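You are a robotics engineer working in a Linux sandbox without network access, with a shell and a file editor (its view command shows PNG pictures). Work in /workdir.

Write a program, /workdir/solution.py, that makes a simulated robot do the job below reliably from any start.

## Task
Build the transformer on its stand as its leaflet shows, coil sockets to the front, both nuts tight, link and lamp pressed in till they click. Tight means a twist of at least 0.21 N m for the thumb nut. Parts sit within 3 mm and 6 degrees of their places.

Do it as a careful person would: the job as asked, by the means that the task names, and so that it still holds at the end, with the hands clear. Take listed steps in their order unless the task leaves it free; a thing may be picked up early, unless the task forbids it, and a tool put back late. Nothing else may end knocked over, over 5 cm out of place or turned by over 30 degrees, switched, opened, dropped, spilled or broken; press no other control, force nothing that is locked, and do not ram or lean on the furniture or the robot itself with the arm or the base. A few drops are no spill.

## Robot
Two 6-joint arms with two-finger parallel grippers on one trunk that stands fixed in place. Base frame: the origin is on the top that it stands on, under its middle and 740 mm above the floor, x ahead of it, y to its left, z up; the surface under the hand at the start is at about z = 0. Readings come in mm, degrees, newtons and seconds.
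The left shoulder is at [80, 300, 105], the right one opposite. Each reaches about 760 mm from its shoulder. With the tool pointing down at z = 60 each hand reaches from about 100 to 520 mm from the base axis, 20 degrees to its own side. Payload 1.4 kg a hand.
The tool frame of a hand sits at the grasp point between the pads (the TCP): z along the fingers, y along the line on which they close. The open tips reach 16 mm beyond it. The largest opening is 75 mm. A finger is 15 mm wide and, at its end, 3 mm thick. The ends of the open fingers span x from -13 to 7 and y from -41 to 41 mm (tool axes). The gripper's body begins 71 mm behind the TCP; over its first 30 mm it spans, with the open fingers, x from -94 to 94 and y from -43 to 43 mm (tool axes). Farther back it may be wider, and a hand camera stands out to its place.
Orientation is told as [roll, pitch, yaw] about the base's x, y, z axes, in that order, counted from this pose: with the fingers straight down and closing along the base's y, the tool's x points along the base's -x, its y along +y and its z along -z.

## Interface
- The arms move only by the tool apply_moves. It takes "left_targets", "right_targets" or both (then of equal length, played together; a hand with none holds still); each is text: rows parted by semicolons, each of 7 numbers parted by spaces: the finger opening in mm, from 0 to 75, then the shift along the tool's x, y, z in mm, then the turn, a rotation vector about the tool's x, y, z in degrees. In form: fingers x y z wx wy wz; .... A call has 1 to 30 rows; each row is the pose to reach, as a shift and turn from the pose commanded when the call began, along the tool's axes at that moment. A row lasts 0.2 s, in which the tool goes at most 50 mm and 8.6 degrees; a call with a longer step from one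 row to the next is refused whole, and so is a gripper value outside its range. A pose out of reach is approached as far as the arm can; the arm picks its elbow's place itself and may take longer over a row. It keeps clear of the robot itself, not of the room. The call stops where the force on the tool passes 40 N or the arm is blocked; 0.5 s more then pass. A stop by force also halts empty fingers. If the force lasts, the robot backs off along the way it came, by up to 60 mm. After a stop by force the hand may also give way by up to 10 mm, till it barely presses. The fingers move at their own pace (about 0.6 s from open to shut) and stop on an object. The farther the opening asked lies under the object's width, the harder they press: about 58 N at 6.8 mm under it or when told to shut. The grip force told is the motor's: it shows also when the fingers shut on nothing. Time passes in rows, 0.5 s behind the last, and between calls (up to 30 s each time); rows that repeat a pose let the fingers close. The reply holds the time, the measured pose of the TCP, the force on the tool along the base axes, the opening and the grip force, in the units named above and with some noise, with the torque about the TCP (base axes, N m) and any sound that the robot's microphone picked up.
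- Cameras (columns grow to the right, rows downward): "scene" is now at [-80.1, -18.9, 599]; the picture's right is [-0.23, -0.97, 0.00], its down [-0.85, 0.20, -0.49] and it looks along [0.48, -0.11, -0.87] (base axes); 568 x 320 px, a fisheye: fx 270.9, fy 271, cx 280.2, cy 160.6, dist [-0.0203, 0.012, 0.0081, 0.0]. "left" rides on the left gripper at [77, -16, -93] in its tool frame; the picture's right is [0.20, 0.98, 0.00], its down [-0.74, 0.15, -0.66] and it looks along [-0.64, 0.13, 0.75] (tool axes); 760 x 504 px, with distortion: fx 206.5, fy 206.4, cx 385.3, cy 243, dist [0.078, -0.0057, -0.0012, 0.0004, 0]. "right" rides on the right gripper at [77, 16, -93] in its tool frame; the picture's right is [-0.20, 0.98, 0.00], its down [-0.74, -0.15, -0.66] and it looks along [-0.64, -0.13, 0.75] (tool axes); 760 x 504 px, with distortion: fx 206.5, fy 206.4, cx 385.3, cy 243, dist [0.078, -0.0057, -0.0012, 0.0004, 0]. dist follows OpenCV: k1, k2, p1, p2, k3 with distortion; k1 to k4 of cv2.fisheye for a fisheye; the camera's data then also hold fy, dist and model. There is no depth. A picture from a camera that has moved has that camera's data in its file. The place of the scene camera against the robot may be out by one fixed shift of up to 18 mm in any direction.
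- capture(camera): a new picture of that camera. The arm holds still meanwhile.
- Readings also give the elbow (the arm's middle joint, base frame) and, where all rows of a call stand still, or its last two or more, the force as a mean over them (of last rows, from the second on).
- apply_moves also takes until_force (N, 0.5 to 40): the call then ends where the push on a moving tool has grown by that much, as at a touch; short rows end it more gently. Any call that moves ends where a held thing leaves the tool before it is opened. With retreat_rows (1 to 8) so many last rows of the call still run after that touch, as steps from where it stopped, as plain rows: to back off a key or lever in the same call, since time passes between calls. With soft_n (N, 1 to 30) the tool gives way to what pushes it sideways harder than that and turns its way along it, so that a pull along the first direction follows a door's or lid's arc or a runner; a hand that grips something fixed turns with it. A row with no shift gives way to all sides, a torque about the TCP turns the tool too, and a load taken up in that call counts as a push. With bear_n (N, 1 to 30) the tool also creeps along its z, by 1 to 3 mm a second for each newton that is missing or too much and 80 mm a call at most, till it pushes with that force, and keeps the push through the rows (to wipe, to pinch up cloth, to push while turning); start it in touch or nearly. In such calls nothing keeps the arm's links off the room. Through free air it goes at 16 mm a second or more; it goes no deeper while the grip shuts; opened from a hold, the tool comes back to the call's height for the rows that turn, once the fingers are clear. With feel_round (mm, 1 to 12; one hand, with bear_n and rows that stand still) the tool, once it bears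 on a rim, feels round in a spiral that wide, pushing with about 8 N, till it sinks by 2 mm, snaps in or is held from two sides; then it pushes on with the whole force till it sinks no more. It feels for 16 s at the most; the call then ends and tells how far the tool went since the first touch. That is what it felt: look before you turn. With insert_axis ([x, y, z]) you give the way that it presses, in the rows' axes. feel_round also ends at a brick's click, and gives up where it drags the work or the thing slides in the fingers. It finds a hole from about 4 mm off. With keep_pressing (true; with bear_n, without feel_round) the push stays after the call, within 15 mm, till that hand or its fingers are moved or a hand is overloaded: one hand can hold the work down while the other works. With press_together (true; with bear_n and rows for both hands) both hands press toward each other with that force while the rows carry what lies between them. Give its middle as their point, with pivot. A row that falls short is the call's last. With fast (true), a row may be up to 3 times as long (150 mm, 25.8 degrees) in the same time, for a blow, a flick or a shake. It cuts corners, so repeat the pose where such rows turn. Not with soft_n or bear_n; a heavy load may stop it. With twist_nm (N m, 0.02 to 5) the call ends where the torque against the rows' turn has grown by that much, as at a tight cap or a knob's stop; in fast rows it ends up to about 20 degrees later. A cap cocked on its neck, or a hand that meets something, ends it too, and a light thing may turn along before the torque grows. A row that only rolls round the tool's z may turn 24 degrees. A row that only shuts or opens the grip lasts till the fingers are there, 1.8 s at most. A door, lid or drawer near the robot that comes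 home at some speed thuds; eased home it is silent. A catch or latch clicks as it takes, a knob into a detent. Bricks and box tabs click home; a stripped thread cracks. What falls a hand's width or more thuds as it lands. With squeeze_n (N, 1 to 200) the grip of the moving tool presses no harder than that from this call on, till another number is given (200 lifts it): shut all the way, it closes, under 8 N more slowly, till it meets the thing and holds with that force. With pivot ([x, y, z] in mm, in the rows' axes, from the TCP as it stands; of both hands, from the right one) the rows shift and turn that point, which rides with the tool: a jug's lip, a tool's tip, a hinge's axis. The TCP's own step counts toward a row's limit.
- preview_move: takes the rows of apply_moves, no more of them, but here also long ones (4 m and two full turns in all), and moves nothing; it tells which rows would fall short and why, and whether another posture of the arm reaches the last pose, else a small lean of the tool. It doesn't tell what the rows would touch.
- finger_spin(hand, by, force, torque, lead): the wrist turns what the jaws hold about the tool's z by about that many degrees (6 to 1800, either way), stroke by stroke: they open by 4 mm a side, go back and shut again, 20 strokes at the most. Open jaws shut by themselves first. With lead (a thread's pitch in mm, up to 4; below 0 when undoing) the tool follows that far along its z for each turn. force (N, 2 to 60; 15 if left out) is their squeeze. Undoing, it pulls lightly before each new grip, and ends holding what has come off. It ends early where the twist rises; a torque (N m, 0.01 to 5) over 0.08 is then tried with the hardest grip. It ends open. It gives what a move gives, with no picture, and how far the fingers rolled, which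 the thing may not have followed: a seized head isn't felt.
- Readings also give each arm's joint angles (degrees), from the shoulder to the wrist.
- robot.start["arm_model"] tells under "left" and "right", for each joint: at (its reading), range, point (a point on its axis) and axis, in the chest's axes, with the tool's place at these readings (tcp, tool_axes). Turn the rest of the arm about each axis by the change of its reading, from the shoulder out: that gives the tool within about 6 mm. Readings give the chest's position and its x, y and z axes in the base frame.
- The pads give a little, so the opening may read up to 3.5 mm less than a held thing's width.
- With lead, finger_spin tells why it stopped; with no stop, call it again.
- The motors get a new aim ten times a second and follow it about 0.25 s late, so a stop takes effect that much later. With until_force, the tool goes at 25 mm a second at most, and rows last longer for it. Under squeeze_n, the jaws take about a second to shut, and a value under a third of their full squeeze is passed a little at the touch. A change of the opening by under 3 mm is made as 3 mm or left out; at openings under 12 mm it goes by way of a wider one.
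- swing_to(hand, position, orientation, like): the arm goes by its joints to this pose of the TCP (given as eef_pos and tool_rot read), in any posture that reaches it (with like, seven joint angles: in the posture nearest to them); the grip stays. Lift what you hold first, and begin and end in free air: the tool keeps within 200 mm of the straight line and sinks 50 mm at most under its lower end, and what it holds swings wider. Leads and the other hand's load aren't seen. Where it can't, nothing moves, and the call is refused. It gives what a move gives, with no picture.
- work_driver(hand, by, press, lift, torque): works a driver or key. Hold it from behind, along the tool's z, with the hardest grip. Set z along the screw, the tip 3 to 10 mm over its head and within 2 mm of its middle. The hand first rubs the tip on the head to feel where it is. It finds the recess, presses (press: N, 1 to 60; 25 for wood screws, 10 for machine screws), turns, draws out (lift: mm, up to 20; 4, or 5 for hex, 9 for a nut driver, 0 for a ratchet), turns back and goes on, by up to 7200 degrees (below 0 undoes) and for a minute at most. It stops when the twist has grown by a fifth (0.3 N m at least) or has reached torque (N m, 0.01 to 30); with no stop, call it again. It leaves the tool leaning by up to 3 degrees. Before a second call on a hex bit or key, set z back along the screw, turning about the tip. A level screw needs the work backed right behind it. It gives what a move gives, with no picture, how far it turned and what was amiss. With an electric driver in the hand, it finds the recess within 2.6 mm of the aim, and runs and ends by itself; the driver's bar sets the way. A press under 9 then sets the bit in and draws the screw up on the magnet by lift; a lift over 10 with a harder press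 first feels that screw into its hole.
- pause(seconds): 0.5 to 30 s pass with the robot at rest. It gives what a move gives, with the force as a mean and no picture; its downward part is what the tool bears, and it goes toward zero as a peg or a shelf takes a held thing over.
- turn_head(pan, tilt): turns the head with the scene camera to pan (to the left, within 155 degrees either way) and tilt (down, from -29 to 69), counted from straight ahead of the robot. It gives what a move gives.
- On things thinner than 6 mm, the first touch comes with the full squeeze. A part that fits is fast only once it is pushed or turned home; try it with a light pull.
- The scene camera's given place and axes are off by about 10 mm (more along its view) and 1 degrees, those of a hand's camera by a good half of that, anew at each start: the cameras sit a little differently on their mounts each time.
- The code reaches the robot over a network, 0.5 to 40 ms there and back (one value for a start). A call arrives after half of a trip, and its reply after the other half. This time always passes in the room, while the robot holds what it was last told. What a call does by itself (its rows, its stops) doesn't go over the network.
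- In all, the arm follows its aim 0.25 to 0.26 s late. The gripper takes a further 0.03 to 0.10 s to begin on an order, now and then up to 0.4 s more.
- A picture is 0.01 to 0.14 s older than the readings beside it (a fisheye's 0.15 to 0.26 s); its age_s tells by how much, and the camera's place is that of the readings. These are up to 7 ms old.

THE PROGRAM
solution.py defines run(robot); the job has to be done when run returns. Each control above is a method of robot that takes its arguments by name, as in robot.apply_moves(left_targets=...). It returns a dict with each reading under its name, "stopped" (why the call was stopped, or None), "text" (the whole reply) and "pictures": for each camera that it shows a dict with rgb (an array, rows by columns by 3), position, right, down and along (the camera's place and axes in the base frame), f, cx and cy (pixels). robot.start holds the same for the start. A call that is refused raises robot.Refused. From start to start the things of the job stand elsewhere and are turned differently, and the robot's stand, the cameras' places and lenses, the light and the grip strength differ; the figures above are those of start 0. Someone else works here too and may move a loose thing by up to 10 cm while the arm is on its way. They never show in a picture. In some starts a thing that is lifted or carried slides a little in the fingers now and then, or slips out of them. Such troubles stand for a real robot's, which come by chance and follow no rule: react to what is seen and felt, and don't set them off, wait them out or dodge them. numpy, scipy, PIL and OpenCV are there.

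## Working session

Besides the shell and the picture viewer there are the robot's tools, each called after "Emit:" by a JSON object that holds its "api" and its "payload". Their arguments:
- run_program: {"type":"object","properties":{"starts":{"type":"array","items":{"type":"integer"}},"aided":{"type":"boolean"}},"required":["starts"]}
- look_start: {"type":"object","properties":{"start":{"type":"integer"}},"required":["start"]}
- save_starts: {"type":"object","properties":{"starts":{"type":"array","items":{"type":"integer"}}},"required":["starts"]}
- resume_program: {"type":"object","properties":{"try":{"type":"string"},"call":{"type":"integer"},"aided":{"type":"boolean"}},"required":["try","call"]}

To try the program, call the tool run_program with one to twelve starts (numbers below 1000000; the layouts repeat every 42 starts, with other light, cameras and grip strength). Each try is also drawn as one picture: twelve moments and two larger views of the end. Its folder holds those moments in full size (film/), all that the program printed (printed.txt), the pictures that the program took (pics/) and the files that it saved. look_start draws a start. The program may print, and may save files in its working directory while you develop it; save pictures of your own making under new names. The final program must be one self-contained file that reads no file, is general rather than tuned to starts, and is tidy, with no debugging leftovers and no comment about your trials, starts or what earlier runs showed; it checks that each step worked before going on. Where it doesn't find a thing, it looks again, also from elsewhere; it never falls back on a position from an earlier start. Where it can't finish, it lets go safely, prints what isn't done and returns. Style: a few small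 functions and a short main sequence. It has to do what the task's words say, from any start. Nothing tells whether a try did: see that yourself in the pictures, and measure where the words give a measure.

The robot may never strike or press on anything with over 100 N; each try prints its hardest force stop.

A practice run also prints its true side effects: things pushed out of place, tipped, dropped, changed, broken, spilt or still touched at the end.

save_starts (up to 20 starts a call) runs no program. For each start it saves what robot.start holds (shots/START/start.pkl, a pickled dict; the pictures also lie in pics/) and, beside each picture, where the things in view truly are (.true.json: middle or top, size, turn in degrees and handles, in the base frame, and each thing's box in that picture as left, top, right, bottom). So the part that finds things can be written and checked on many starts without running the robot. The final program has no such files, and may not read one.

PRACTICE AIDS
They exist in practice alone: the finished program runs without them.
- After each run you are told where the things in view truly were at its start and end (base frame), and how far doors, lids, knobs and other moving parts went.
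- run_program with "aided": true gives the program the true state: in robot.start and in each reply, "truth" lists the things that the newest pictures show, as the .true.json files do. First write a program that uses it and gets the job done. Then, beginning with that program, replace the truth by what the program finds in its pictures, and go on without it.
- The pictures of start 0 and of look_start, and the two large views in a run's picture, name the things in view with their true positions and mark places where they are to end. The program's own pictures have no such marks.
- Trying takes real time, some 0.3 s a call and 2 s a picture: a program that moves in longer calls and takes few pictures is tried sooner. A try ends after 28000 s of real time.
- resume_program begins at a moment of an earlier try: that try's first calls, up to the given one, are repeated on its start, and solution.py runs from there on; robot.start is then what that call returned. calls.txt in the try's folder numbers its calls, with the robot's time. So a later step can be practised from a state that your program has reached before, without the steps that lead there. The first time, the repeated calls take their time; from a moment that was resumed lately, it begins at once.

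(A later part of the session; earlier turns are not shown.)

View /workdir/pics/sheet0.png

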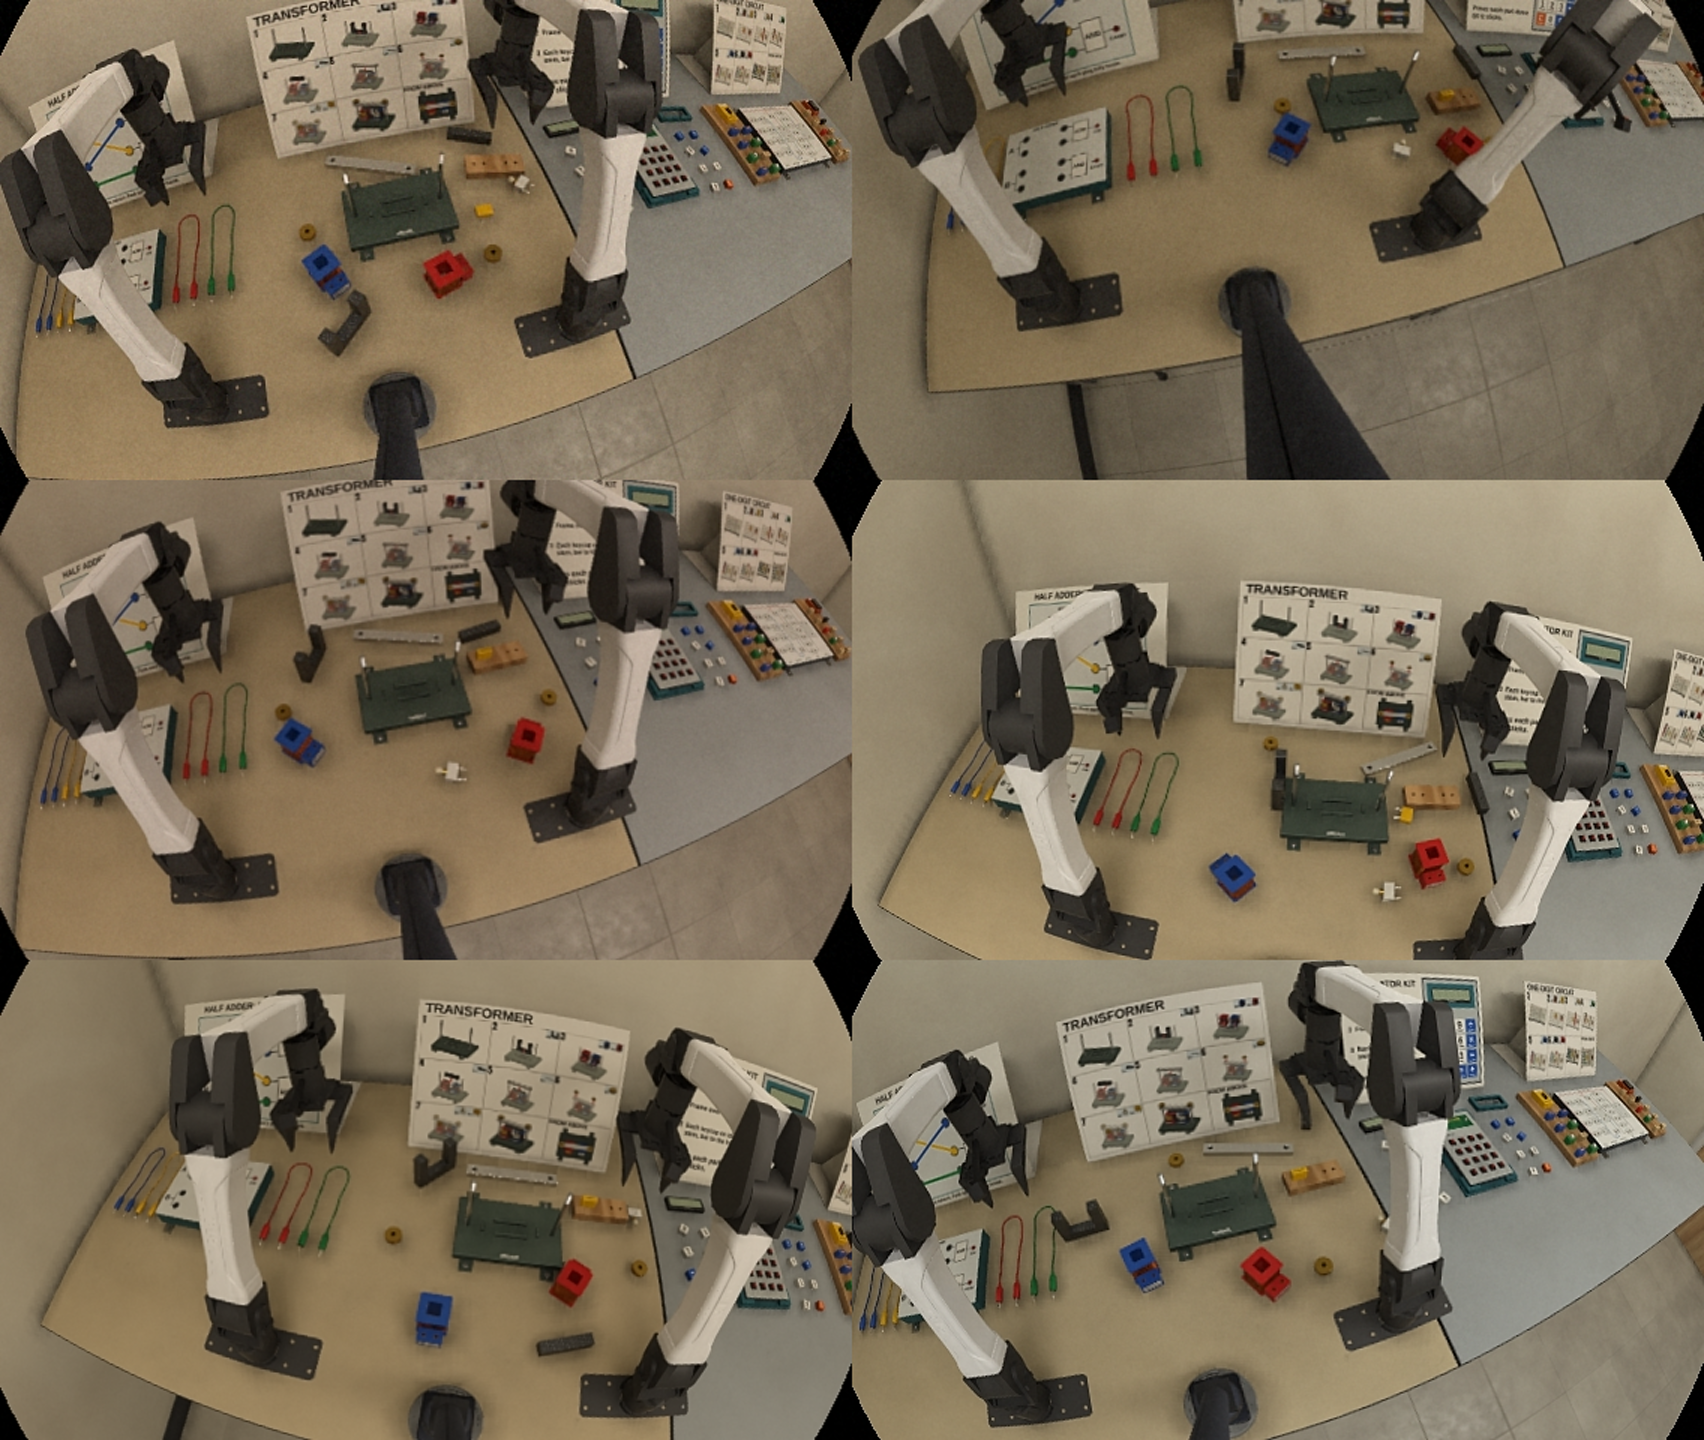

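View /workdir/pics/sheet6.png

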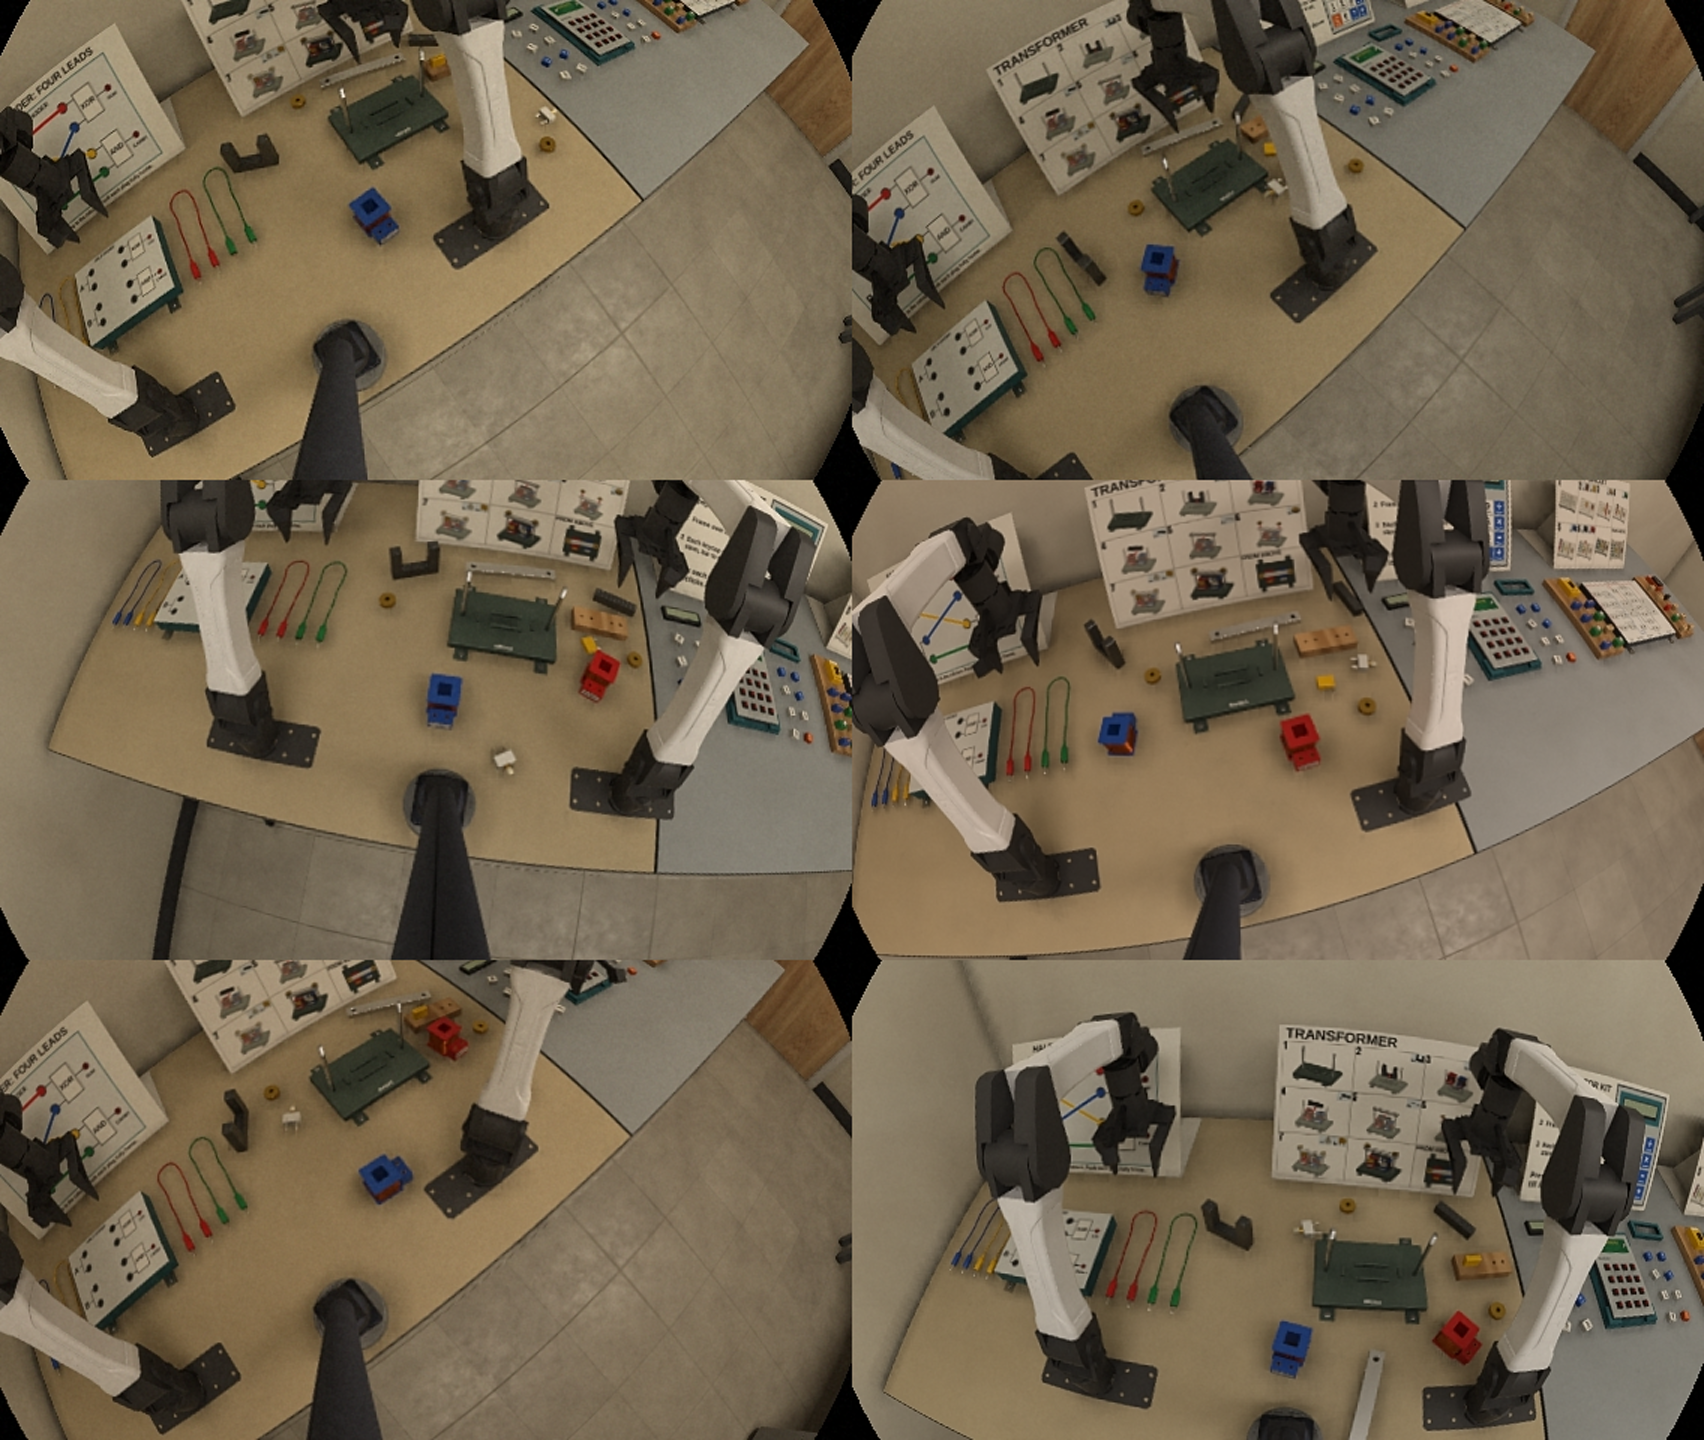

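View /workdir/runs/002_start1/pics/000_scene.png

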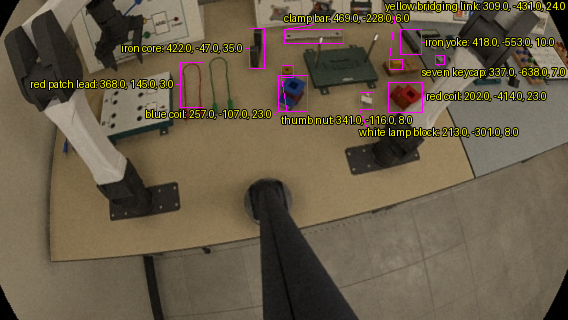

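```bash
cd /workdir; mkdir -p dev; cat > dev/basic.py <<'EOF'
import numpy as np, cv2, pickle, time
from scipy.spatial.transform import Rotation as Rot
R0=np.diag([-1.,1,-1])
def rot_of(rpy): return Rot.from_euler('xyz',rpy,degrees=True).as_matrix()@R0
def rpy_of(R): return Rot.from_matrix(R@R0.T).as_euler('xyz',degrees=True)
class Arm:
    def __init__(s,robot,name):
        s.r=robot; s.n=name; s.last=robot.start
        s.p=np.array(robot.start[name+'_eef_pos'],float); s.R=rot_of(robot.start[name+'_tool_rot']); s.w=75
    def go(s,p=None,R=None,w=None,step=40,turn=8,hold=0,**kw):
        p=s.p if p is None else np.array(p,float); R=s.R if R is None else R
        if w is not None: s.w=w
        while True:
            d=s.R.T@(p-s.p); rv=Rot.from_matrix(s.R.T@R).as_rotvec(degrees=True)
            n=max(1,int(np.ceil(max(np.linalg.norm(d)/step,np.linalg.norm(rv)/turn))))
            m=min(n,30-hold)
            rows=[np.r_[s.w,d*(i+1)/n,rv*(i+1)/n] for i in range(m)]
            rows+= [rows[-1]]*hold
            rep=s.r.apply_moves(**{s.n+'_targets':';'.join(' '.join('%.3f'%v for v in r) for r in rows)},**kw)
            s.p=s.p+s.R@rows[-1][1:4]; s.R=s.R@Rot.from_rotvec(rows[-1][4:],degrees=True).as_matrix()
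            s.last=rep
            if m==n or rep['stopped']: break
        print(s.n,'cmd',s.p.round(1),rpy_of(s.R).round(1),'got',rep[s.n+'_eef_pos'],rep[s.n+'_tool_rot'],'F',rep[s.n+'_contact_force'],'w',rep[s.n+'_width'],rep['stopped'])
        return rep
EOF
cat dev/basic.py > solution.py; cat >> solution.py <<'EOF'
def run(robot):
    print(robot.start['text']); print(robot.start.get('truth'))
    a=Arm(robot,'right')
    print([m for m in dir(robot) if not m.startswith('_')])
    r=a.go([380,-200,220]); print(r['text']); print(r.keys(), r['pictures'].keys())
    r=robot.capture(camera='right'); print(r['text']); print(r.keys()); print(r.get('truth'))
    a.go([380,-60,220])
    robot.capture(camera='right')
    a.go([400,-60,200],rot_of([0,-30,0]))
    robot.capture(camera='right')
    for y in (-140,-60,20):
        for z in (200,140):
            a.go([500,y,z],rot_of([0,-40,0]))
            robot.capture(camera='right')
    a.go([400,-60,200],rot_of([0,0,0]))
    a.go([330,-60,160],rot_of([0,0,0]))
    robot.capture(camera='right')
    a.go([300,-60,130],rot_of([0,0,0]))
    robot.capture(camera='right')
    a.go([250,-60,130],rot_of([0,0,0]))
    robot.capture(camera='right')
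    a.go([250,-60,130],rot_of([0,30,0]))
    robot.capture(camera='right')
    robot.capture(camera='scene')
EOF
```

```text
(no output)
```

Emit:
{"api": "run_program", "payload": {"starts": [0], "aided": true}}

```text
start 0: the program ran to its end; ended at 17 s after 28 calls; force stops 0; side effects: none; picture: runs/005_start0/film.png
truly, at the start (base frame, mm): iron core middle [137.0, 50.0, 35.0], turned -46.0 degrees; red coil middle [189.0, -121.0, 23.0], turned 16.0 degrees; blue coil middle [234.0, 68.0, 23.0], turned -63.0 degrees; iron yoke middle [475.0, -247.0, 10.0], turned -114.0 degrees; clamp bar middle [450.0, -38.0, 6.0], turned 66.0 degrees; thumb nut middle [327.0, 95.0, 8.0], turned -104.0 degrees; thumb nut middle [208.0, -203.0, 8.0], turned -85.0 degrees; yellow bridging link middle [288.0, -216.0, 6.0], turned 86.0 degrees; white lamp block middle [336.0, -303.0, 8.0], turned 133.0 degrees; small beech holder middle [386.0, -268.0, 10.0], turned -101.0 degrees; green patch lead middle [368.0, 267.0, 3.0]; red patch lead middle [368.0, 345.0, 3.0]; green banana plug middle [261.0, 287.0, 6.0], turned -90.0 degrees; red banana plug middle [261.0, 325.0, 6.0], turned -90.0 degrees; green banana plug middle [261.0, 247.0, 6.0], turned -90.0 degrees; red banana plug middle [261.0, 365.0, 6.0], turned -90.0 degrees
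truly, at the end (base frame, mm): iron core middle [137.0, 50.0, 35.0], turned -46.0 degrees; red coil middle [189.0, -121.0, 23.0], turned 16.0 degrees; blue coil middle [234.0, 68.0, 23.0], turned -63.0 degrees; iron yoke middle [475.0, -247.0, 10.0], turned -114.0 degrees; clamp bar middle [450.0, -38.0, 6.0], turned 66.0 degrees; thumb nut middle [327.0, 95.0, 8.0], turned -104.0 degrees; thumb nut middle [208.0, -203.0, 8.0], turned -85.0 degrees; yellow bridging link middle [288.0, -216.0, 6.0], turned 86.0 degrees; white lamp block middle [336.0, -303.0, 8.0], turned 133.0 degrees; small beech holder middle [386.0, -268.0, 10.0], turned -101.0 degrees; green patch lead middle [368.0, 267.0, 3.0]; red patch lead middle [368.0, 345.0, 3.0]; green banana plug middle [261.0, 287.0, 6.0], turned -90.0 degrees; red banana plug middle [261.0, 325.0, 6.0], turned -90.0 degrees; green banana plug middle [261.0, 247.0, 6.0], turned -90.0 degrees; red banana plug middle [261.0, 365.0, 6.0], turned -90.0 degrees
7.0, 6.0], [435.0, 252.0, 2.0], [436.0, 282.0, 2.0]], 'top_z': 6.0}, {'name': 'red patch lead', 'centre': [368.0, 345.0, 3.0], 'corners': [[287.0, 365.0, 6.0], [287.0, 325.0, 6.0], [433.0, 331.0, 2.0], [434.0, 365.0, 2.0]], 'top_z': 6.0}, {'name': 'small beech holder', 'centre': [386.0, -268.0, 10.0], 'size': [112.0, 44.0, 20.0], 'yaw': -101.0, 'tilt': 0, 'foot_top_z': [0.0, 20.0]}, {'name': 'green banana plug', 'centre': [261.0, 287.0, 6.0], 'size': [12.0, 12.0, 50.0], 'yaw': -90.0, 'tilt': 90, 'foot_top_z': [0.0, 12.0]}, {'name': 'red banana plug', 'centre': [261.0, 325.0, 6.0], 'size': [12.0, 12.0, 50.0], 'yaw': -90.0, 'tilt': 90, 'foot_top_z': [0.0, 12.0]}, {'name': 'green banana plug', 'centre': [261.0, 247.0, 6.0], 'size': [12.0, 12.0, 50.0], 'yaw': -90.0, 'tilt':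 90, 'foot_top_z': [0.0, 12.0]}, {'name': 'red banana plug', 'centre': [261.0, 365.0, 6.0], 'size': [12.0, 12.0, 50.0], 'yaw': -90.0, 'tilt': 90, 'foot_top_z': [0.0, 12.0]}]
right cmd [380. -60. 220.] [0.3 1.6 0.1] got [391.7, -200.1, 146.8] [0.5, 0.6, 0.3] F [-0.5, -0.1, 0.3] w 75.0 None
right cmd [400. -60. 200.] [  0. -30.   0.] got [412.0, -199.9, 124.7] [0.2, -30.1, -0.1] F [5.1, 0.4, 1.9] w 75.0 None
right cmd [ 500. -140.  200.] [  0. -40.  -0.] got [506.3, -279.2, 126.1] [0.1, -40.4, -0.2] F [-5.6, 0.3, -3.3] w 75.0 None
right cmd [ 500. -140.  140.] [  0. -40.  -0.] got [512.2, -278.9, 73.2] [0.2, -41.2, -0.3] F [0.2, 1.1, 2.1] w 75.0 None
right cmd [500. -60. 200.] [  0. -40.  -0.] got [510.0, -200.5, 128.2] [0.4, -40.9, -0.1] F [-6.4, -2.8, -2.6] w 75.0 None
right cmd [500. -60. 140.] [  0. -40.  -0.] got [513.0, -199.3, 73.8] [0.5, -41.1, -0.2] F [1.4, 0.7, 1.9] w 75.0 None
right cmd [500.  20. 200.] [  0. -40.  -0.] got [509.7, -120.9, 127.9] [0.4, -40.8, -0.1] F [-5.9, -3.8, -3.4] w 75.0 None
right cmd [500.  20. 140.] [  0. -40.  -0.] got [511.8, -118.9, 72.1] [0.6, -41.1, -0.2] F [0.3, 1.0, 2.5] w 75.0 None
right cmd [400. -60. 200.] [-0.  0.  0.] got [409.4, -198.9, 126.9] [0.0, -1.0, 0.0] F [-9.1, -2.9, -3.7] w 75.0 None
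right cmd [330. -60. 160.] [ 0.  0. -0.] got [344.2, -200.4, 83.2] [0.0, -0.7, -0.1] F [6.7, 1.7, 1.9] w 75.0 None
right cmd [300. -60. 130.] [0. 0. 0.] got [347.4, -194.2, 61.0] [2.7, -8.1, -3.6] F [10.7, -0.3, 3.7] w 75.0 None
right cmd [250. -60. 130.] [0. 0. 0.] got [352.2, -194.0, 64.8] [4.2, -19.4, -9.7] F [21.4, -2.0, 1.6] w 75.0 None
right cmd [250. -60. 130.] [-0. 30.  0.] got [327.2, -194.0, 43.9] [2.9, 12.1, -3.9] F [10.5, -4.4, 5.9] w 74.7 None
```

```bash
cd /workdir; cut -c1-600 runs/005_start0/printed.txt | head -90; cat runs/005_start0/calls.txt | cut -c1-300; ls runs/005_start0 runs/005_start0/*
```

```text
clock: 0.0
left_eef_pos: [395.5, 296.4, 117.8]
left_tool_rot: [-0.3, 1.2, 0.1]
left_contact_force: [0.3, -0.3, 0.7]
left_ft_torque: [-0.02, 0.02, 0.03]
left_width: 75.0
left_grip_force: 0.0
left_joint angles: [0.4, 25.3, 0.0, 75.4, 80.5, 89.7, 0.5]
left_elbow: [193.1, 299.1, 344.1]
right_eef_pos: [397.5, -295.8, 120.6]
right_tool_rot: [0.3, 1.6, 0.1]
right_contact_force: [0.2, 1.1, 0.3]
right_ft_torque: [0.01, 0.0, -0.01]
right_width: 75.0
right_grip_force: 0.1
right_joint angles: [0.5, 26.2, 0.0, 73.6, 81.9, 89.7, 0.4]
right_elbow: [197.1, -299.1, 342.1]
chest position: [-0.0, 0.1, 105.1]
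chest axes: [[1.0, 0.0, 0.0], [0.0, 1.0, 0.0], [0.0, 0.0, 1.0]]
head pan, tilt: [-13.3, 60.7]
[{'name': 'iron core', 'centre': [137.0, 50.0, 35.0], 'size': [90.0, 20.0, 70.0], 'yaw': -46.0, 'tilt': 0, 'foot_top_z': [0.0, 70.0]}, {'name': 'red coil', 'centre': [189.0, -121.0, 23.0], 'size': [48.0, 69.0, 46.0], 'yaw': 16.0, 'tilt': 0, 'foot_top_z': [0.0, 46.0]}, {'name': 'blue coil', 'centre': [234.0, 68.0, 23.0], 'size': [48.0, 69.0, 46.0], 'yaw': -63.0, 'tilt': 0, 'foot_top_z': [0.0, 46.0]}, {'name': 'iron yoke', 'centre': [475.0, -247.0, 10.0], 'size': [90.0, 20.0, 20.0], 'yaw': -114.0, 'tilt': 0, 'foot_top_z': [0.0, 20.0]}, {'name': 'clamp bar', 'centre': [450.0, -38.0, 6.0], 'size':
['Refused', 'start']
right cmd [ 380. -200.  220.] [0.3 1.6 0.1] got [392.3, -270.5, 145.3] [0.2, 1.9, 0.1] F [1.4, -0.7, 0.0] w 75.0 None
clock: 1.0
left_eef_pos: [395.5, 296.2, 117.8]
left_tool_rot: [-0.3, 1.2, 0.0]
left_contact_force: [-0.1, -0.1, 0.8]
left_ft_torque: [0.0, -0.02, -0.01]
left_width: 75.0
left_grip_force: 0.1
left_joint angles: [0.4, 25.3, 0.0, 75.4, 80.5, 89.7, 0.5]
left_elbow: [193.1, 299.1, 344.1]
right_eef_pos: [392.3, -270.5, 145.3]
right_tool_rot: [0.2, 1.9, 0.1]
right_contact_force: [1.4, -0.7, 0.0]
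right_ft_torque: [0.01, 0.0, 0.07]
right_width: 75.0
right_grip_force: 0.1
right_joint angles: [4.3, 26.2, 0.0, 68.0, 87.7, 89.7, 4.2]
right_elbow: [195.9, -289.9, 342.0]
right hand out of reach, approached as far as the arm can: row 2 (row 2: joint 4 at its end (1 is at the shoulder); short by 32.0 mm and 0.0 degrees)
right joints allow a turn about the tool's z of: [110.0, -120.0]
chest position: [-0.0, 0.1, 105.1]
chest axes: [[1.0, 0.0, 0.0], [0.0, 1.0, 0.0], [0.0, 0.0, 1.0]]
head pan, tilt: [-13.3, 60.7]
dict_keys(['stopped', 'text', 'clock', 'left_eef_pos', 'left_tool_rot', 'left_contact_force', 'left_ft_torque', 'left_width', 'left_grip_force', 'left_joint angles', 'left_elbow', 'right_eef_pos', 'right_tool_rot', 'right_contact_force', 'right_ft_torque', 'right_width', 'right_grip_force', 'right_joint angles', 'right_elbow', 'right hand out of reach, approached as far as the arm can', "right joints allow a turn about the tool's z of", 'chest position', 'chest axes', 'head pan, tilt', 'truth', 'pictures']) dict_keys([])
taken
dict_keys(['stopped', 'text', 'taken', 'truth', 'pictures'])
[{'name': 'iron core', 'centre': [137.0, 50.0, 35.0], 'size': [90.0, 20.0, 70.0], 'yaw': -46.0, 'tilt': 0, 'foot_top_z': [0.0, 70.0]}, {'name': 'red coil', 'centre': [189.0, -121.0, 23.0], 'size': [48.0, 69.0, 46.0], 'yaw': 16.0, 'tilt': 0, 'foot_top_z': [0.0, 46.0]}, {'name': 'blue coil', 'centre': [234.0, 68.0, 23.0], 'size': [48.0, 69.0, 46.0], 'yaw': -63.0, 'tilt': 0, 'foot_top_z': [0.0, 46.0]}, {'name': 'iron yoke', 'centre': [475.0, -247.0, 10.0], 'size': [90.0, 20.0, 20.0], 'yaw': -114.0, 'tilt': 0, 'foot_top_z': [0.0, 20.0]}, {'name': 'clamp bar', 'centre': [450.0, -38.0, 6.0], 'size':
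right cmd [380. -60. 220.] [0.3 1.6 0.1] got [391.7, -200.1, 146.8] [0.5, 0.6, 0.3] F [-0.5, -0.1, 0.3] w 75.0 None
right cmd [400. -60. 200.] [  0. -30.   0.] got [412.0, -199.9, 124.7] [0.2, -30.1, -0.1] F [5.1, 0.4, 1.9] w 75.0 None
right cmd [ 500. -140.  200.] [  0. -40.  -0.] got [506.3, -279.2, 126.1] [0.1, -40.4, -0.2] F [-5.6, 0.3, -3.3] w 75.0 None
right cmd [ 500. -140.  140.] [  0. -40.  -0.] got [512.2, -278.9, 73.2] [0.2, -41.2, -0.3] F [0.2, 1.1, 2.1] w 75.0 None
right cmd [500. -60. 200.] [  0. -40.  -0.] got [510.0, -200.5, 128.2] [0.4, -40.9, -0.1] F [-6.4, -2.8, -2.6] w 75.0 None
right cmd [500. -60. 140.] [  0. -40.  -0.] got [513.0, -199.3, 73.8] [0.5, -41.1, -0.2] F [1.4, 0.7, 1.9] w 75.0 None
right cmd [500.  20. 200.] [  0. -40.  -0.] got [509.7, -120.9, 127.9] [0.4, -40.8, -0.1] F [-5.9, -3.8, -3.4] w 75.0 None
right cmd [500.  20. 140.] [  0. -40.  -0.] got [511.8, -118.9, 72.1] [0.6, -41.1, -0.2] F [0.3, 1.0, 2.5] w 75.0 None
right cmd [400. -60. 200.] [-0.  0.  0.] got [409.4, -198.9, 126.9] [0.0, -1.0, 0.0] F [-9.1, -2.9, -3.7] w 75.0 None
right cmd [330. -60. 160.] [ 0.  0. -0.] got [344.2, -200.4, 83.2] [0.0, -0.7, -0.1] F [6.7, 1.7, 1.9] w 75.0 None
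right cmd [300. -60. 130.] [0. 0. 0.] got [347.4, -194.2, 61.0] [2.7, -8.1, -3.6] F [10.7, -0.3, 3.7] w 75.0 None
right cmd [250. -60. 130.] [0. 0. 0.] got [352.2, -194.0, 64.8] [4.2, -19.4, -9.7] F [21.4, -2.0, 1.6] w 75.0 None
right cmd [250. -60. 130.] [-0. 30.  0.] got [327.2, -194.0, 43.9] [2.9, 12.1, -3.9] F [10.5, -4.4, 5.9] w 74.7 None
1 1.0 s apply_moves
2 1.0 s capture
3 2.2 s apply_moves
4 2.2 s capture
5 3.6 s apply_moves
6 3.6 s capture
7 5.0 s apply_moves
8 5.1 s capture
9 6.0 s apply_moves
10 6.1 s capture
11 7.2 s apply_moves
12 7.3 s capture
13 8.2 s apply_moves
14 8.3 s capture
15 9.5 s apply_moves
16 9.5 s capture
17 10.5 s apply_moves
18 10.5 s capture
19 12.4 s apply_moves
20 13.5 s apply_moves
21 13.6 s capture
22 14.5 s apply_moves
23 14.6 s capture
24 15.5 s apply_moves
25 15.6 s capture
26 16.9 s apply_moves
27 17.0 s capture
28 17.0 s capture
runs/005_start0/calls.txt
runs/005_start0/film.png
runs/005_start0/printed.txt
runs/005_start0/solution.py

runs/005_start0:
calls.txt
film
film.png
pics
printed.txt
solution.py

runs/005_start0/film:
00_0s.png
01_0s.png
02_5s.png
03_5s.png
04_10s.png
05_10s.png
06_16s.png
07_16s.png
08_17s.png
09_17s.png
10_17s.png
11_17s.png

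runs/005_start0/pics:
000_left.json
000_left.png
000_right.json
000_right.png
000_scene.json
000_scene.png
002_right.json
002_right.png
004_right.json
004_right.png
006_right.json
006_right.png
009_right.json
009_right.png
011_right.json
011_right.png
013_right.json
013_right.png
015_right.json
015_right.png
017_right.json
017_right.png
020_right.json
020_right.png
023_right.json
023_right.png
025_right.json
025_right.png
028_right.json
028_right.png
030_right.json
030_right.png
031_scene.json
031_scene.png
```

View /workdir/runs/005_start0/film.png

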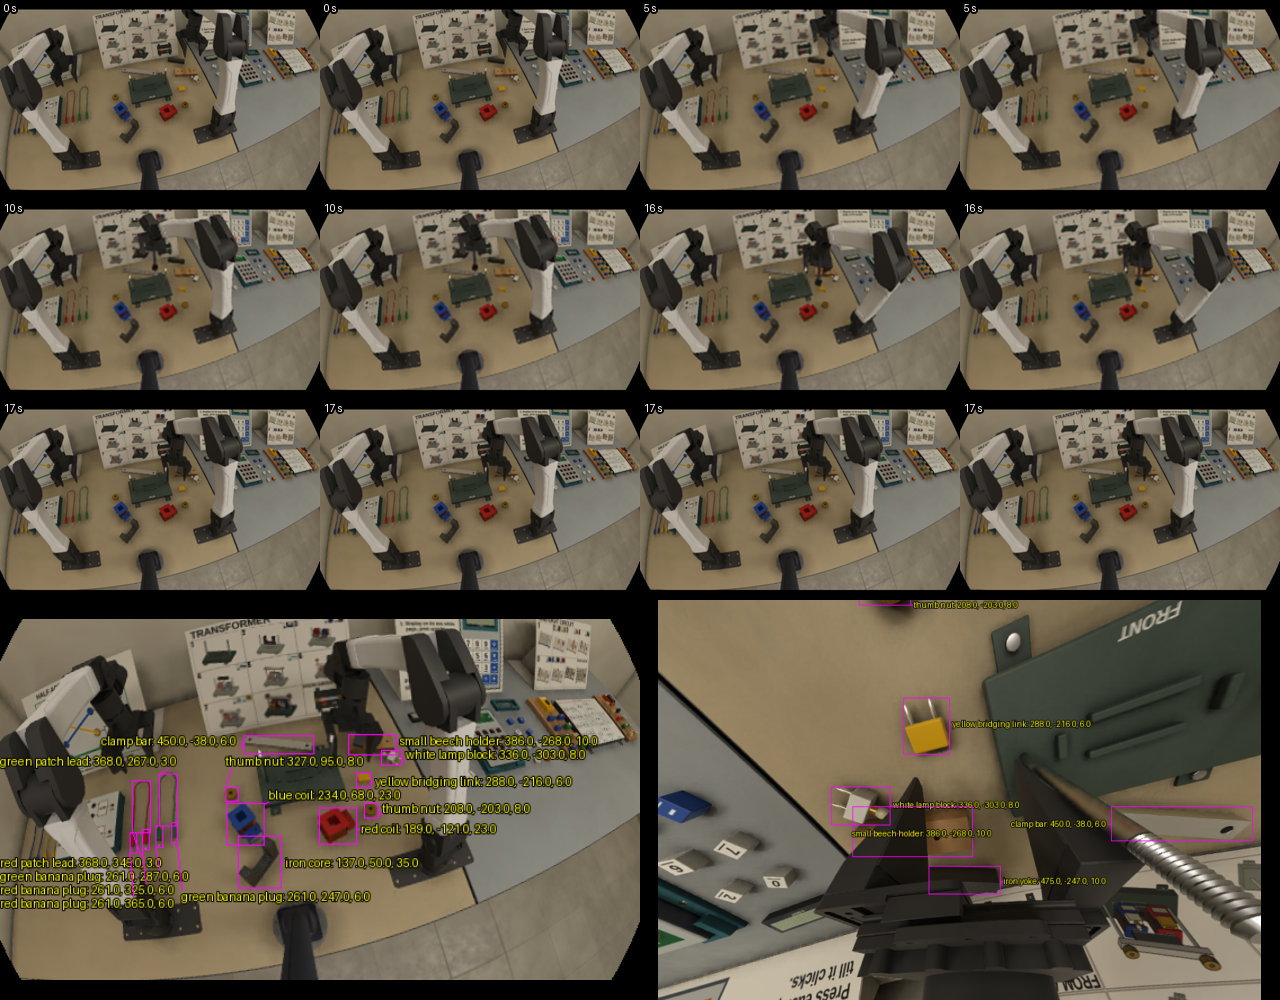

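```bash
cd /workdir; python3 -c "
import cv2
for n in ('017','006','015'):
    im=cv2.imread(f'runs/005_start0/pics/{n}_right.png')[::-1,::-1]
    cv2.imwrite(f'pics/l{n}.png',cv2.resize(im,None,fx=2,fy=2,interpolation=cv2.INTER_CUBIC))
"
```

```text
(no output)
```

View /workdir/pics/l017.png

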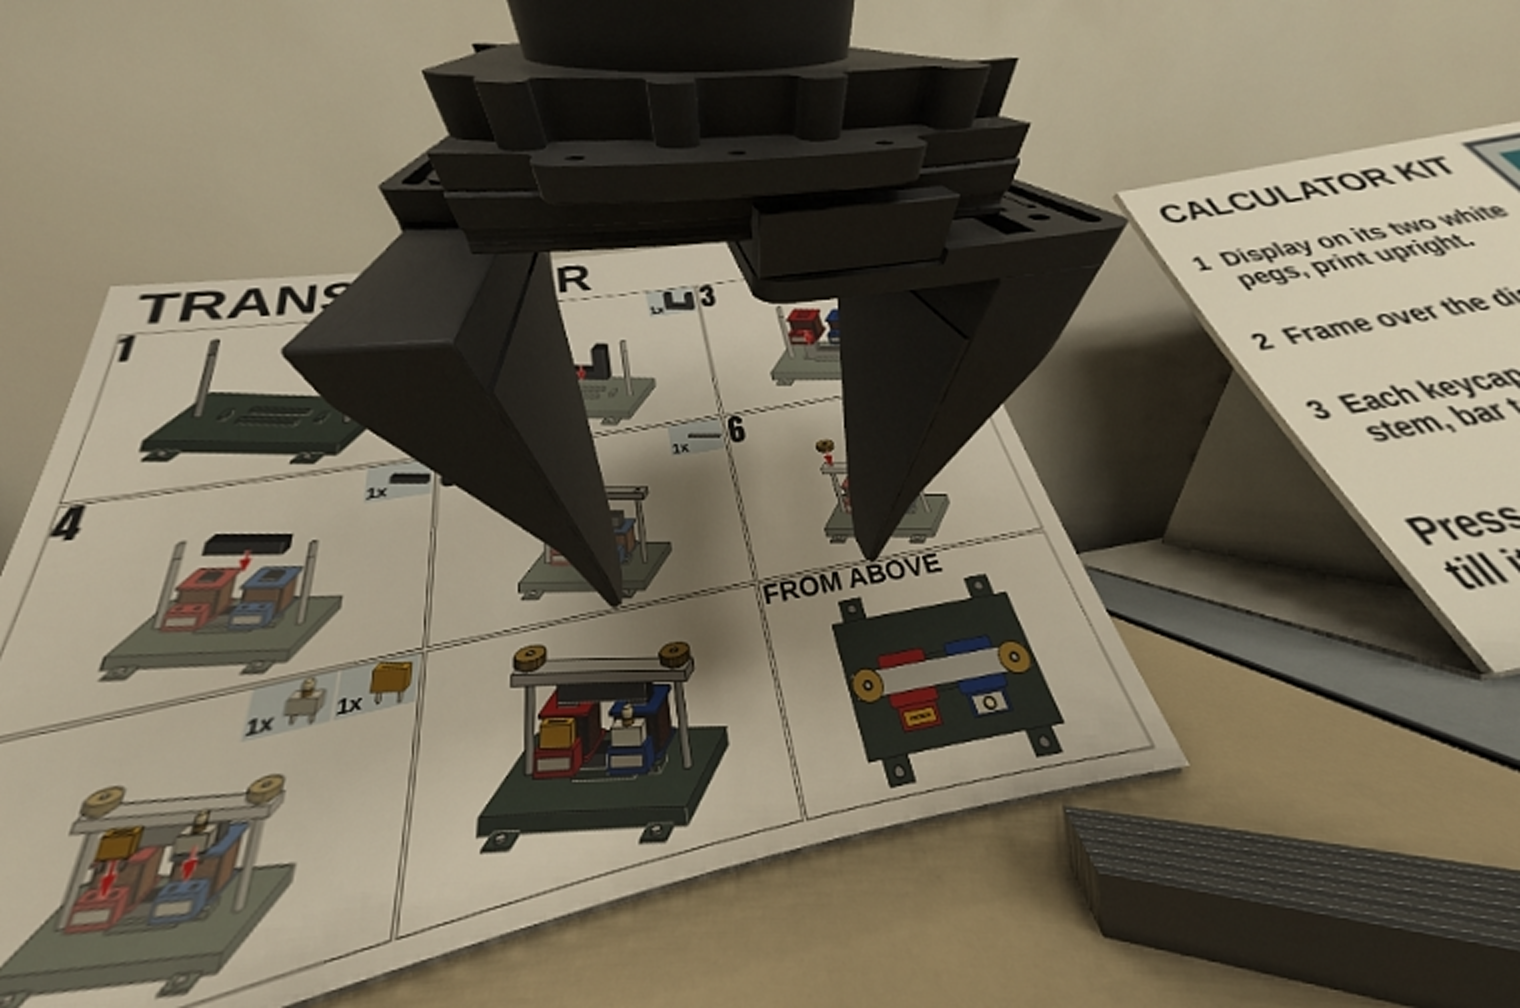

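```bash
cd /workdir; cat > dev/geo.py <<'EOF'
import numpy as np, cv2, pickle, json
from scipy.spatial.transform import Rotation as Rot
R0=np.diag([-1.,1,-1])
def rot_of(rpy): return Rot.from_euler('xyz',rpy,degrees=True).as_matrix()@R0
def rpy_of(R): return Rot.from_matrix(R@R0.T).as_euler('xyz',degrees=True)
def pose(p=(0,0,0),R=np.eye(3)):
    T=np.eye(4); T[:3,:3]=R; T[:3,3]=p; return T
def cam_pose(pic): return pose(pic['position'],Rot.from_matrix(np.array([pic['right'],pic['down'],pic['along']]).T).as_matrix())
def project(pic,P):
    x,y,z=P[...,0],P[...,1],P[...,2]; d=pic['dist']
    if pic['model']=='fisheye':
        r=np.hypot(x,y)+1e-9; t=np.arctan2(r,z); t2=t*t
        s=t*(1+t2*(d[0]+t2*(d[1]+t2*(d[2]+t2*d[3]))))/r; u,v=x*s,y*s
    else:
        z=np.maximum(z,1e-3); x=x/z; y=y/z; r=np.minimum(x*x+y*y,7.); k=1+r*(d[0]+r*(d[1]+r*d[4]))
        u=x*k+2*d[2]*x*y+d[3]*(r+2*x*x); v=y*k+d[2]*(r+2*y*y)+2*d[3]*x*y
    return np.stack([pic['f']*u+pic['cx'],pic['fy']*v+pic['cy']],-1)
def topview(pic,z=0,T=None,x0=560,y0=300,res=1.,W=900,H=520):
    T=cam_pose(pic) if T is None else T
    X,Y=np.meshgrid(x0-np.arange(H)*res,y0-np.arange(W)*res,indexing='ij')
    P=(np.stack([X,Y,X*0+z],-1)-T[:3,3])@T[:3,:3]
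    uv=project(pic,P).astype(np.float32)
    return cv2.remap(pic['rgb'],uv[...,0],uv[...,1],cv2.INTER_CUBIC)
def load(s): return pickle.load(open(f'/workdir/shots/{s}/start.pkl','rb'))
def loadpic(path):
    p=json.load(open(path[:-4]+'.json')); p['rgb']=cv2.imread(path)[...,::-1].copy(); return p
EOF
cat > dev/t1.py <<'EOF'
from geo import *
out=[]
for s in range(42):
    d=load(s); pic=d['pictures']['scene']
    im=topview(pic,16,res=2,W=450,H=260)
    hsv=cv2.cvtColor(im,cv2.COLOR_RGB2HSV)
    f=im.astype(float); m=((f[...,1]>f[...,0]*1.05)&(f[...,1]>f[...,2]*1.03)&(f[...,1]<90)).astype(np.uint8)
    m=cv2.morphologyEx(m,cv2.MORPH_OPEN,np.ones((5,5)))
    n,l,st,c=cv2.connectedComponentsWithStats(m); k=1+np.argmax(st[1:,4])
    r=cv2.minAreaRect(np.argwhere(l==k)[:,::-1].astype(np.float32))
    print(s,'stand',round(560-2*r[0][1]),round(300-2*r[0][0]),np.round(np.array(r[1])*2),round((r[2]+45)%90-45), {k:(d['pictures'][k]['f'],d['pictures'][k]['cx'],d['pictures'][k]['cy'],list(d['pictures'][k]['dist'].round(3).tolist())) for k in ['right']})
    cv2.putText(im,str(s),(5,20),0,.7,(255,255,0),2); out.append(im)
for k in range(0,42,21):
    o=out[k:k+21]+[out[0]*0]*3
    cv2.imwrite(f'../pics/top{k}.png',np.vstack([np.hstack(o[i:i+4]) for i in range(0,24,4)])[...,::-1])
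print(load(1)['arm_model']['right'])
EOF
cd dev; python3 t1.py
```

```text
0 stand 302 -31 [92. 98.] 0 {'right': (206.5, 385.3, 243.0, [0.078, -0.006, -0.001, 0.0, 0.0])}
1 stand 373 -287 [126. 182.] 0 {'right': (206.5, 385.3, 243.0, [0.078, -0.006, -0.001, 0.0, 0.0])}
2 stand 254 223 [28. 14.] 0 {'right': (206.5, 385.3, 243.0, [0.078, -0.006, -0.001, 0.0, 0.0])}
3 stand 357 -61 [138. 182.] 0 {'right': (206.5, 385.3, 243.0, [0.078, -0.006, -0.001, 0.0, 0.0])}
4 stand 348 -85 [132. 186.] 0 {'right': (206.5, 385.3, 243.0, [0.078, -0.006, -0.001, 0.0, 0.0])}
5 stand 383 -55 [146. 190.] 0 {'right': (206.5, 385.3, 243.0, [0.078, -0.006, -0.001, 0.0, 0.0])}
6 stand 308 -244 [113. 160.] -6 {'right': (206.5, 385.3, 243.0, [0.078, -0.006, -0.001, 0.0, 0.0])}
7 stand 322 -279 [124. 177.] -2 {'right': (206.5, 385.3, 243.0, [0.078, -0.006, -0.001, 0.0, 0.0])}
8 stand 326 -65 [125. 177.] -2 {'right': (206.5, 385.3, 243.0, [0.078, -0.006, -0.001, 0.0, 0.0])}
9 stand 326 0 [48. 60.] 0 {'right': (206.5, 385.3, 243.0, [0.078, -0.006, -0.001, 0.0, 0.0])}
10 stand 239 244 [ 41. 112.] -16 {'right': (206.5, 385.3, 243.0, [0.078, -0.006, -0.001, 0.0, 0.0])}
11 stand 300 -126 [140. 192.] 0 {'right': (206.5, 385.3, 243.0, [0.078, -0.006, -0.001, 0.0, 0.0])}
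12 stand 303 -101 [130. 178.] 0 {'right': (206.5, 385.3, 243.0, [0.078, -0.006, -0.001, 0.0, 0.0])}
13 stand 343 -77 [138. 190.] 0 {'right': (206.5, 385.3, 243.0, [0.078, -0.006, -0.001, 0.0, 0.0])}
14 stand 333 -155 [130. 185.] -2 {'right': (206.5, 385.3, 243.0, [0.078, -0.006, -0.001, 0.0, 0.0])}
15 stand 321 -76 [134. 180.] 0 {'right': (206.5, 385.3, 243.0, [0.078, -0.006, -0.001, 0.0, 0.0])}
16 stand 348 -68 [136. 184.] 0 {'right': (206.5, 385.3, 243.0, [0.078, -0.006, -0.001, 0.0, 0.0])}
17 stand 330 -48 [136. 184.] 0 {'right': (206.5, 385.3, 243.0, [0.078, -0.006, -0.001, 0.0, 0.0])}
18 stand 339 -164 [184. 132.] 1 {'right': (206.5, 385.3, 243.0, [0.078, -0.006, -0.001, 0.0, 0.0])}
19 stand 340 -181 [129. 185.] -2 {'right': (206.5, 385.3, 243.0, [0.078, -0.006, -0.001, 0.0, 0.0])}
20 stand 365 -61 [146. 190.] 0 {'right': (206.5, 385.3, 243.0, [0.078, -0.006, -0.001, 0.0, 0.0])}
21 stand 350 -58 [140. 188.] 0 {'right': (206.5, 385.3, 243.0, [0.078, -0.006, -0.001, 0.0, 0.0])}
22 stand 323 -65 [138. 186.] 0 {'right': (206.5, 385.3, 243.0, [0.078, -0.006, -0.001, 0.0, 0.0])}
23 stand 363 -51 [134. 186.] 0 {'right': (206.5, 385.3, 243.0, [0.078, -0.006, -0.001, 0.0, 0.0])}
24 stand 346 -69 [140. 186.] 0 {'right': (206.5, 385.3, 243.0, [0.078, -0.006, -0.001, 0.0, 0.0])}
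25 stand 342 -72 [132. 184.] 0 {'right': (206.5, 385.3, 243.0, [0.078, -0.006, -0.001, 0.0, 0.0])}
26 stand 328 -148 [128. 180.] 0 {'right': (206.5, 385.3, 243.0, [0.078, -0.006, -0.001, 0.0, 0.0])}
27 stand 323 -60 [126. 176.] 0 {'right': (206.5, 385.3, 243.0, [0.078, -0.006, -0.001, 0.0, 0.0])}
28 stand 319 -65 [116. 170.] -3 {'right': (206.5, 385.3, 243.0, [0.078, -0.006, -0.001, 0.0, 0.0])}
29 stand 336 -111 [136. 190.] 0 {'right': (206.5, 385.3, 243.0, [0.078, -0.006, -0.001, 0.0, 0.0])}
30 stand 336 -140 [128. 180.] 0 {'right': (206.5, 385.3, 243.0, [0.078, -0.006, -0.001, 0.0, 0.0])}
31 stand 344 -85 [136. 182.] 0 {'right': (206.5, 385.3, 243.0, [0.078, -0.006, -0.001, 0.0, 0.0])}
32 stand 356 -87 [136. 182.] 0 {'right': (206.5, 385.3, 243.0, [0.078, -0.006, -0.001, 0.0, 0.0])}
33 stand 332 -85 [128. 174.] 0 {'right': (206.5, 385.3, 243.0, [0.078, -0.006, -0.001, 0.0, 0.0])}
34 stand 329 -82 [138. 188.] -2 {'right': (206.5, 385.3, 243.0, [0.078, -0.006, -0.001, 0.0, 0.0])}
35 stand 310 -69 [140. 182.] 0 {'right': (206.5, 385.3, 243.0, [0.078, -0.006, -0.001, 0.0, 0.0])}
36 stand 347 -288 [138. 188.] 0 {'right': (206.5, 385.3, 243.0, [0.078, -0.006, -0.001, 0.0, 0.0])}
37 stand 332 -55 [136. 186.] 0 {'right': (206.5, 385.3, 243.0, [0.078, -0.006, -0.001, 0.0, 0.0])}
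38 stand 329 -31 [118. 106.] 0 {'right': (206.5, 385.3, 243.0, [0.078, -0.006, -0.001, 0.0, 0.0])}
39 stand 308 -82 [132. 184.] 0 {'right': (206.5, 385.3, 243.0, [0.078, -0.006, -0.001, 0.0, 0.0])}
40 stand 322 -165 [140. 186.] 0 {'right': (206.5, 385.3, 243.0, [0.078, -0.006, -0.001, 0.0, 0.0])}
41 stand 332 -85 [126. 188.] -1 {'right': (206.5, 385.3, 243.0, [0.078, -0.006, -0.001, 0.0, 0.0])}
{'at': [-62.11, 21.6, 0.0, 80.3, 77.78, 90.33, -61.81], 'range': [[-148.0, 173.0], [-88.0, 118.0], [0.0, 0.0], [2.0, 175.0], [-88.0, 88.0], [2.0, 178.0], [-118.0, 118.0]], 'point': [[60.0, -300.0, -40.9], [69.4, -317.7, 0.0], [69.4, -317.7, 0.0], [114.8, -403.6, 245.5], [232.8, -626.4, 253.6], [251.4, -661.7, 179.9], [232.8, -627.0, 144.3]], 'axis': [[0.0, 0.0, 1.0], [0.8839, 0.4677, 0.0], [0.0, 0.0, 0.0], [0.8839, 0.4677, 0.0], [0.8839, 0.4677, 0.0], [-0.4677, 0.8839, -0.0055], [-0.0026, -0.0076, -1.0]], 'slides': [False, False, False, False, False, False, False], 'tcp': [188.5, -627.8, 13.5], 'tool_axes': [[-1.0, 0.0054, 0.0025], [0.0053, 1.0, -0.0076], [-0.0026, -0.0076, -1.0]]}
```

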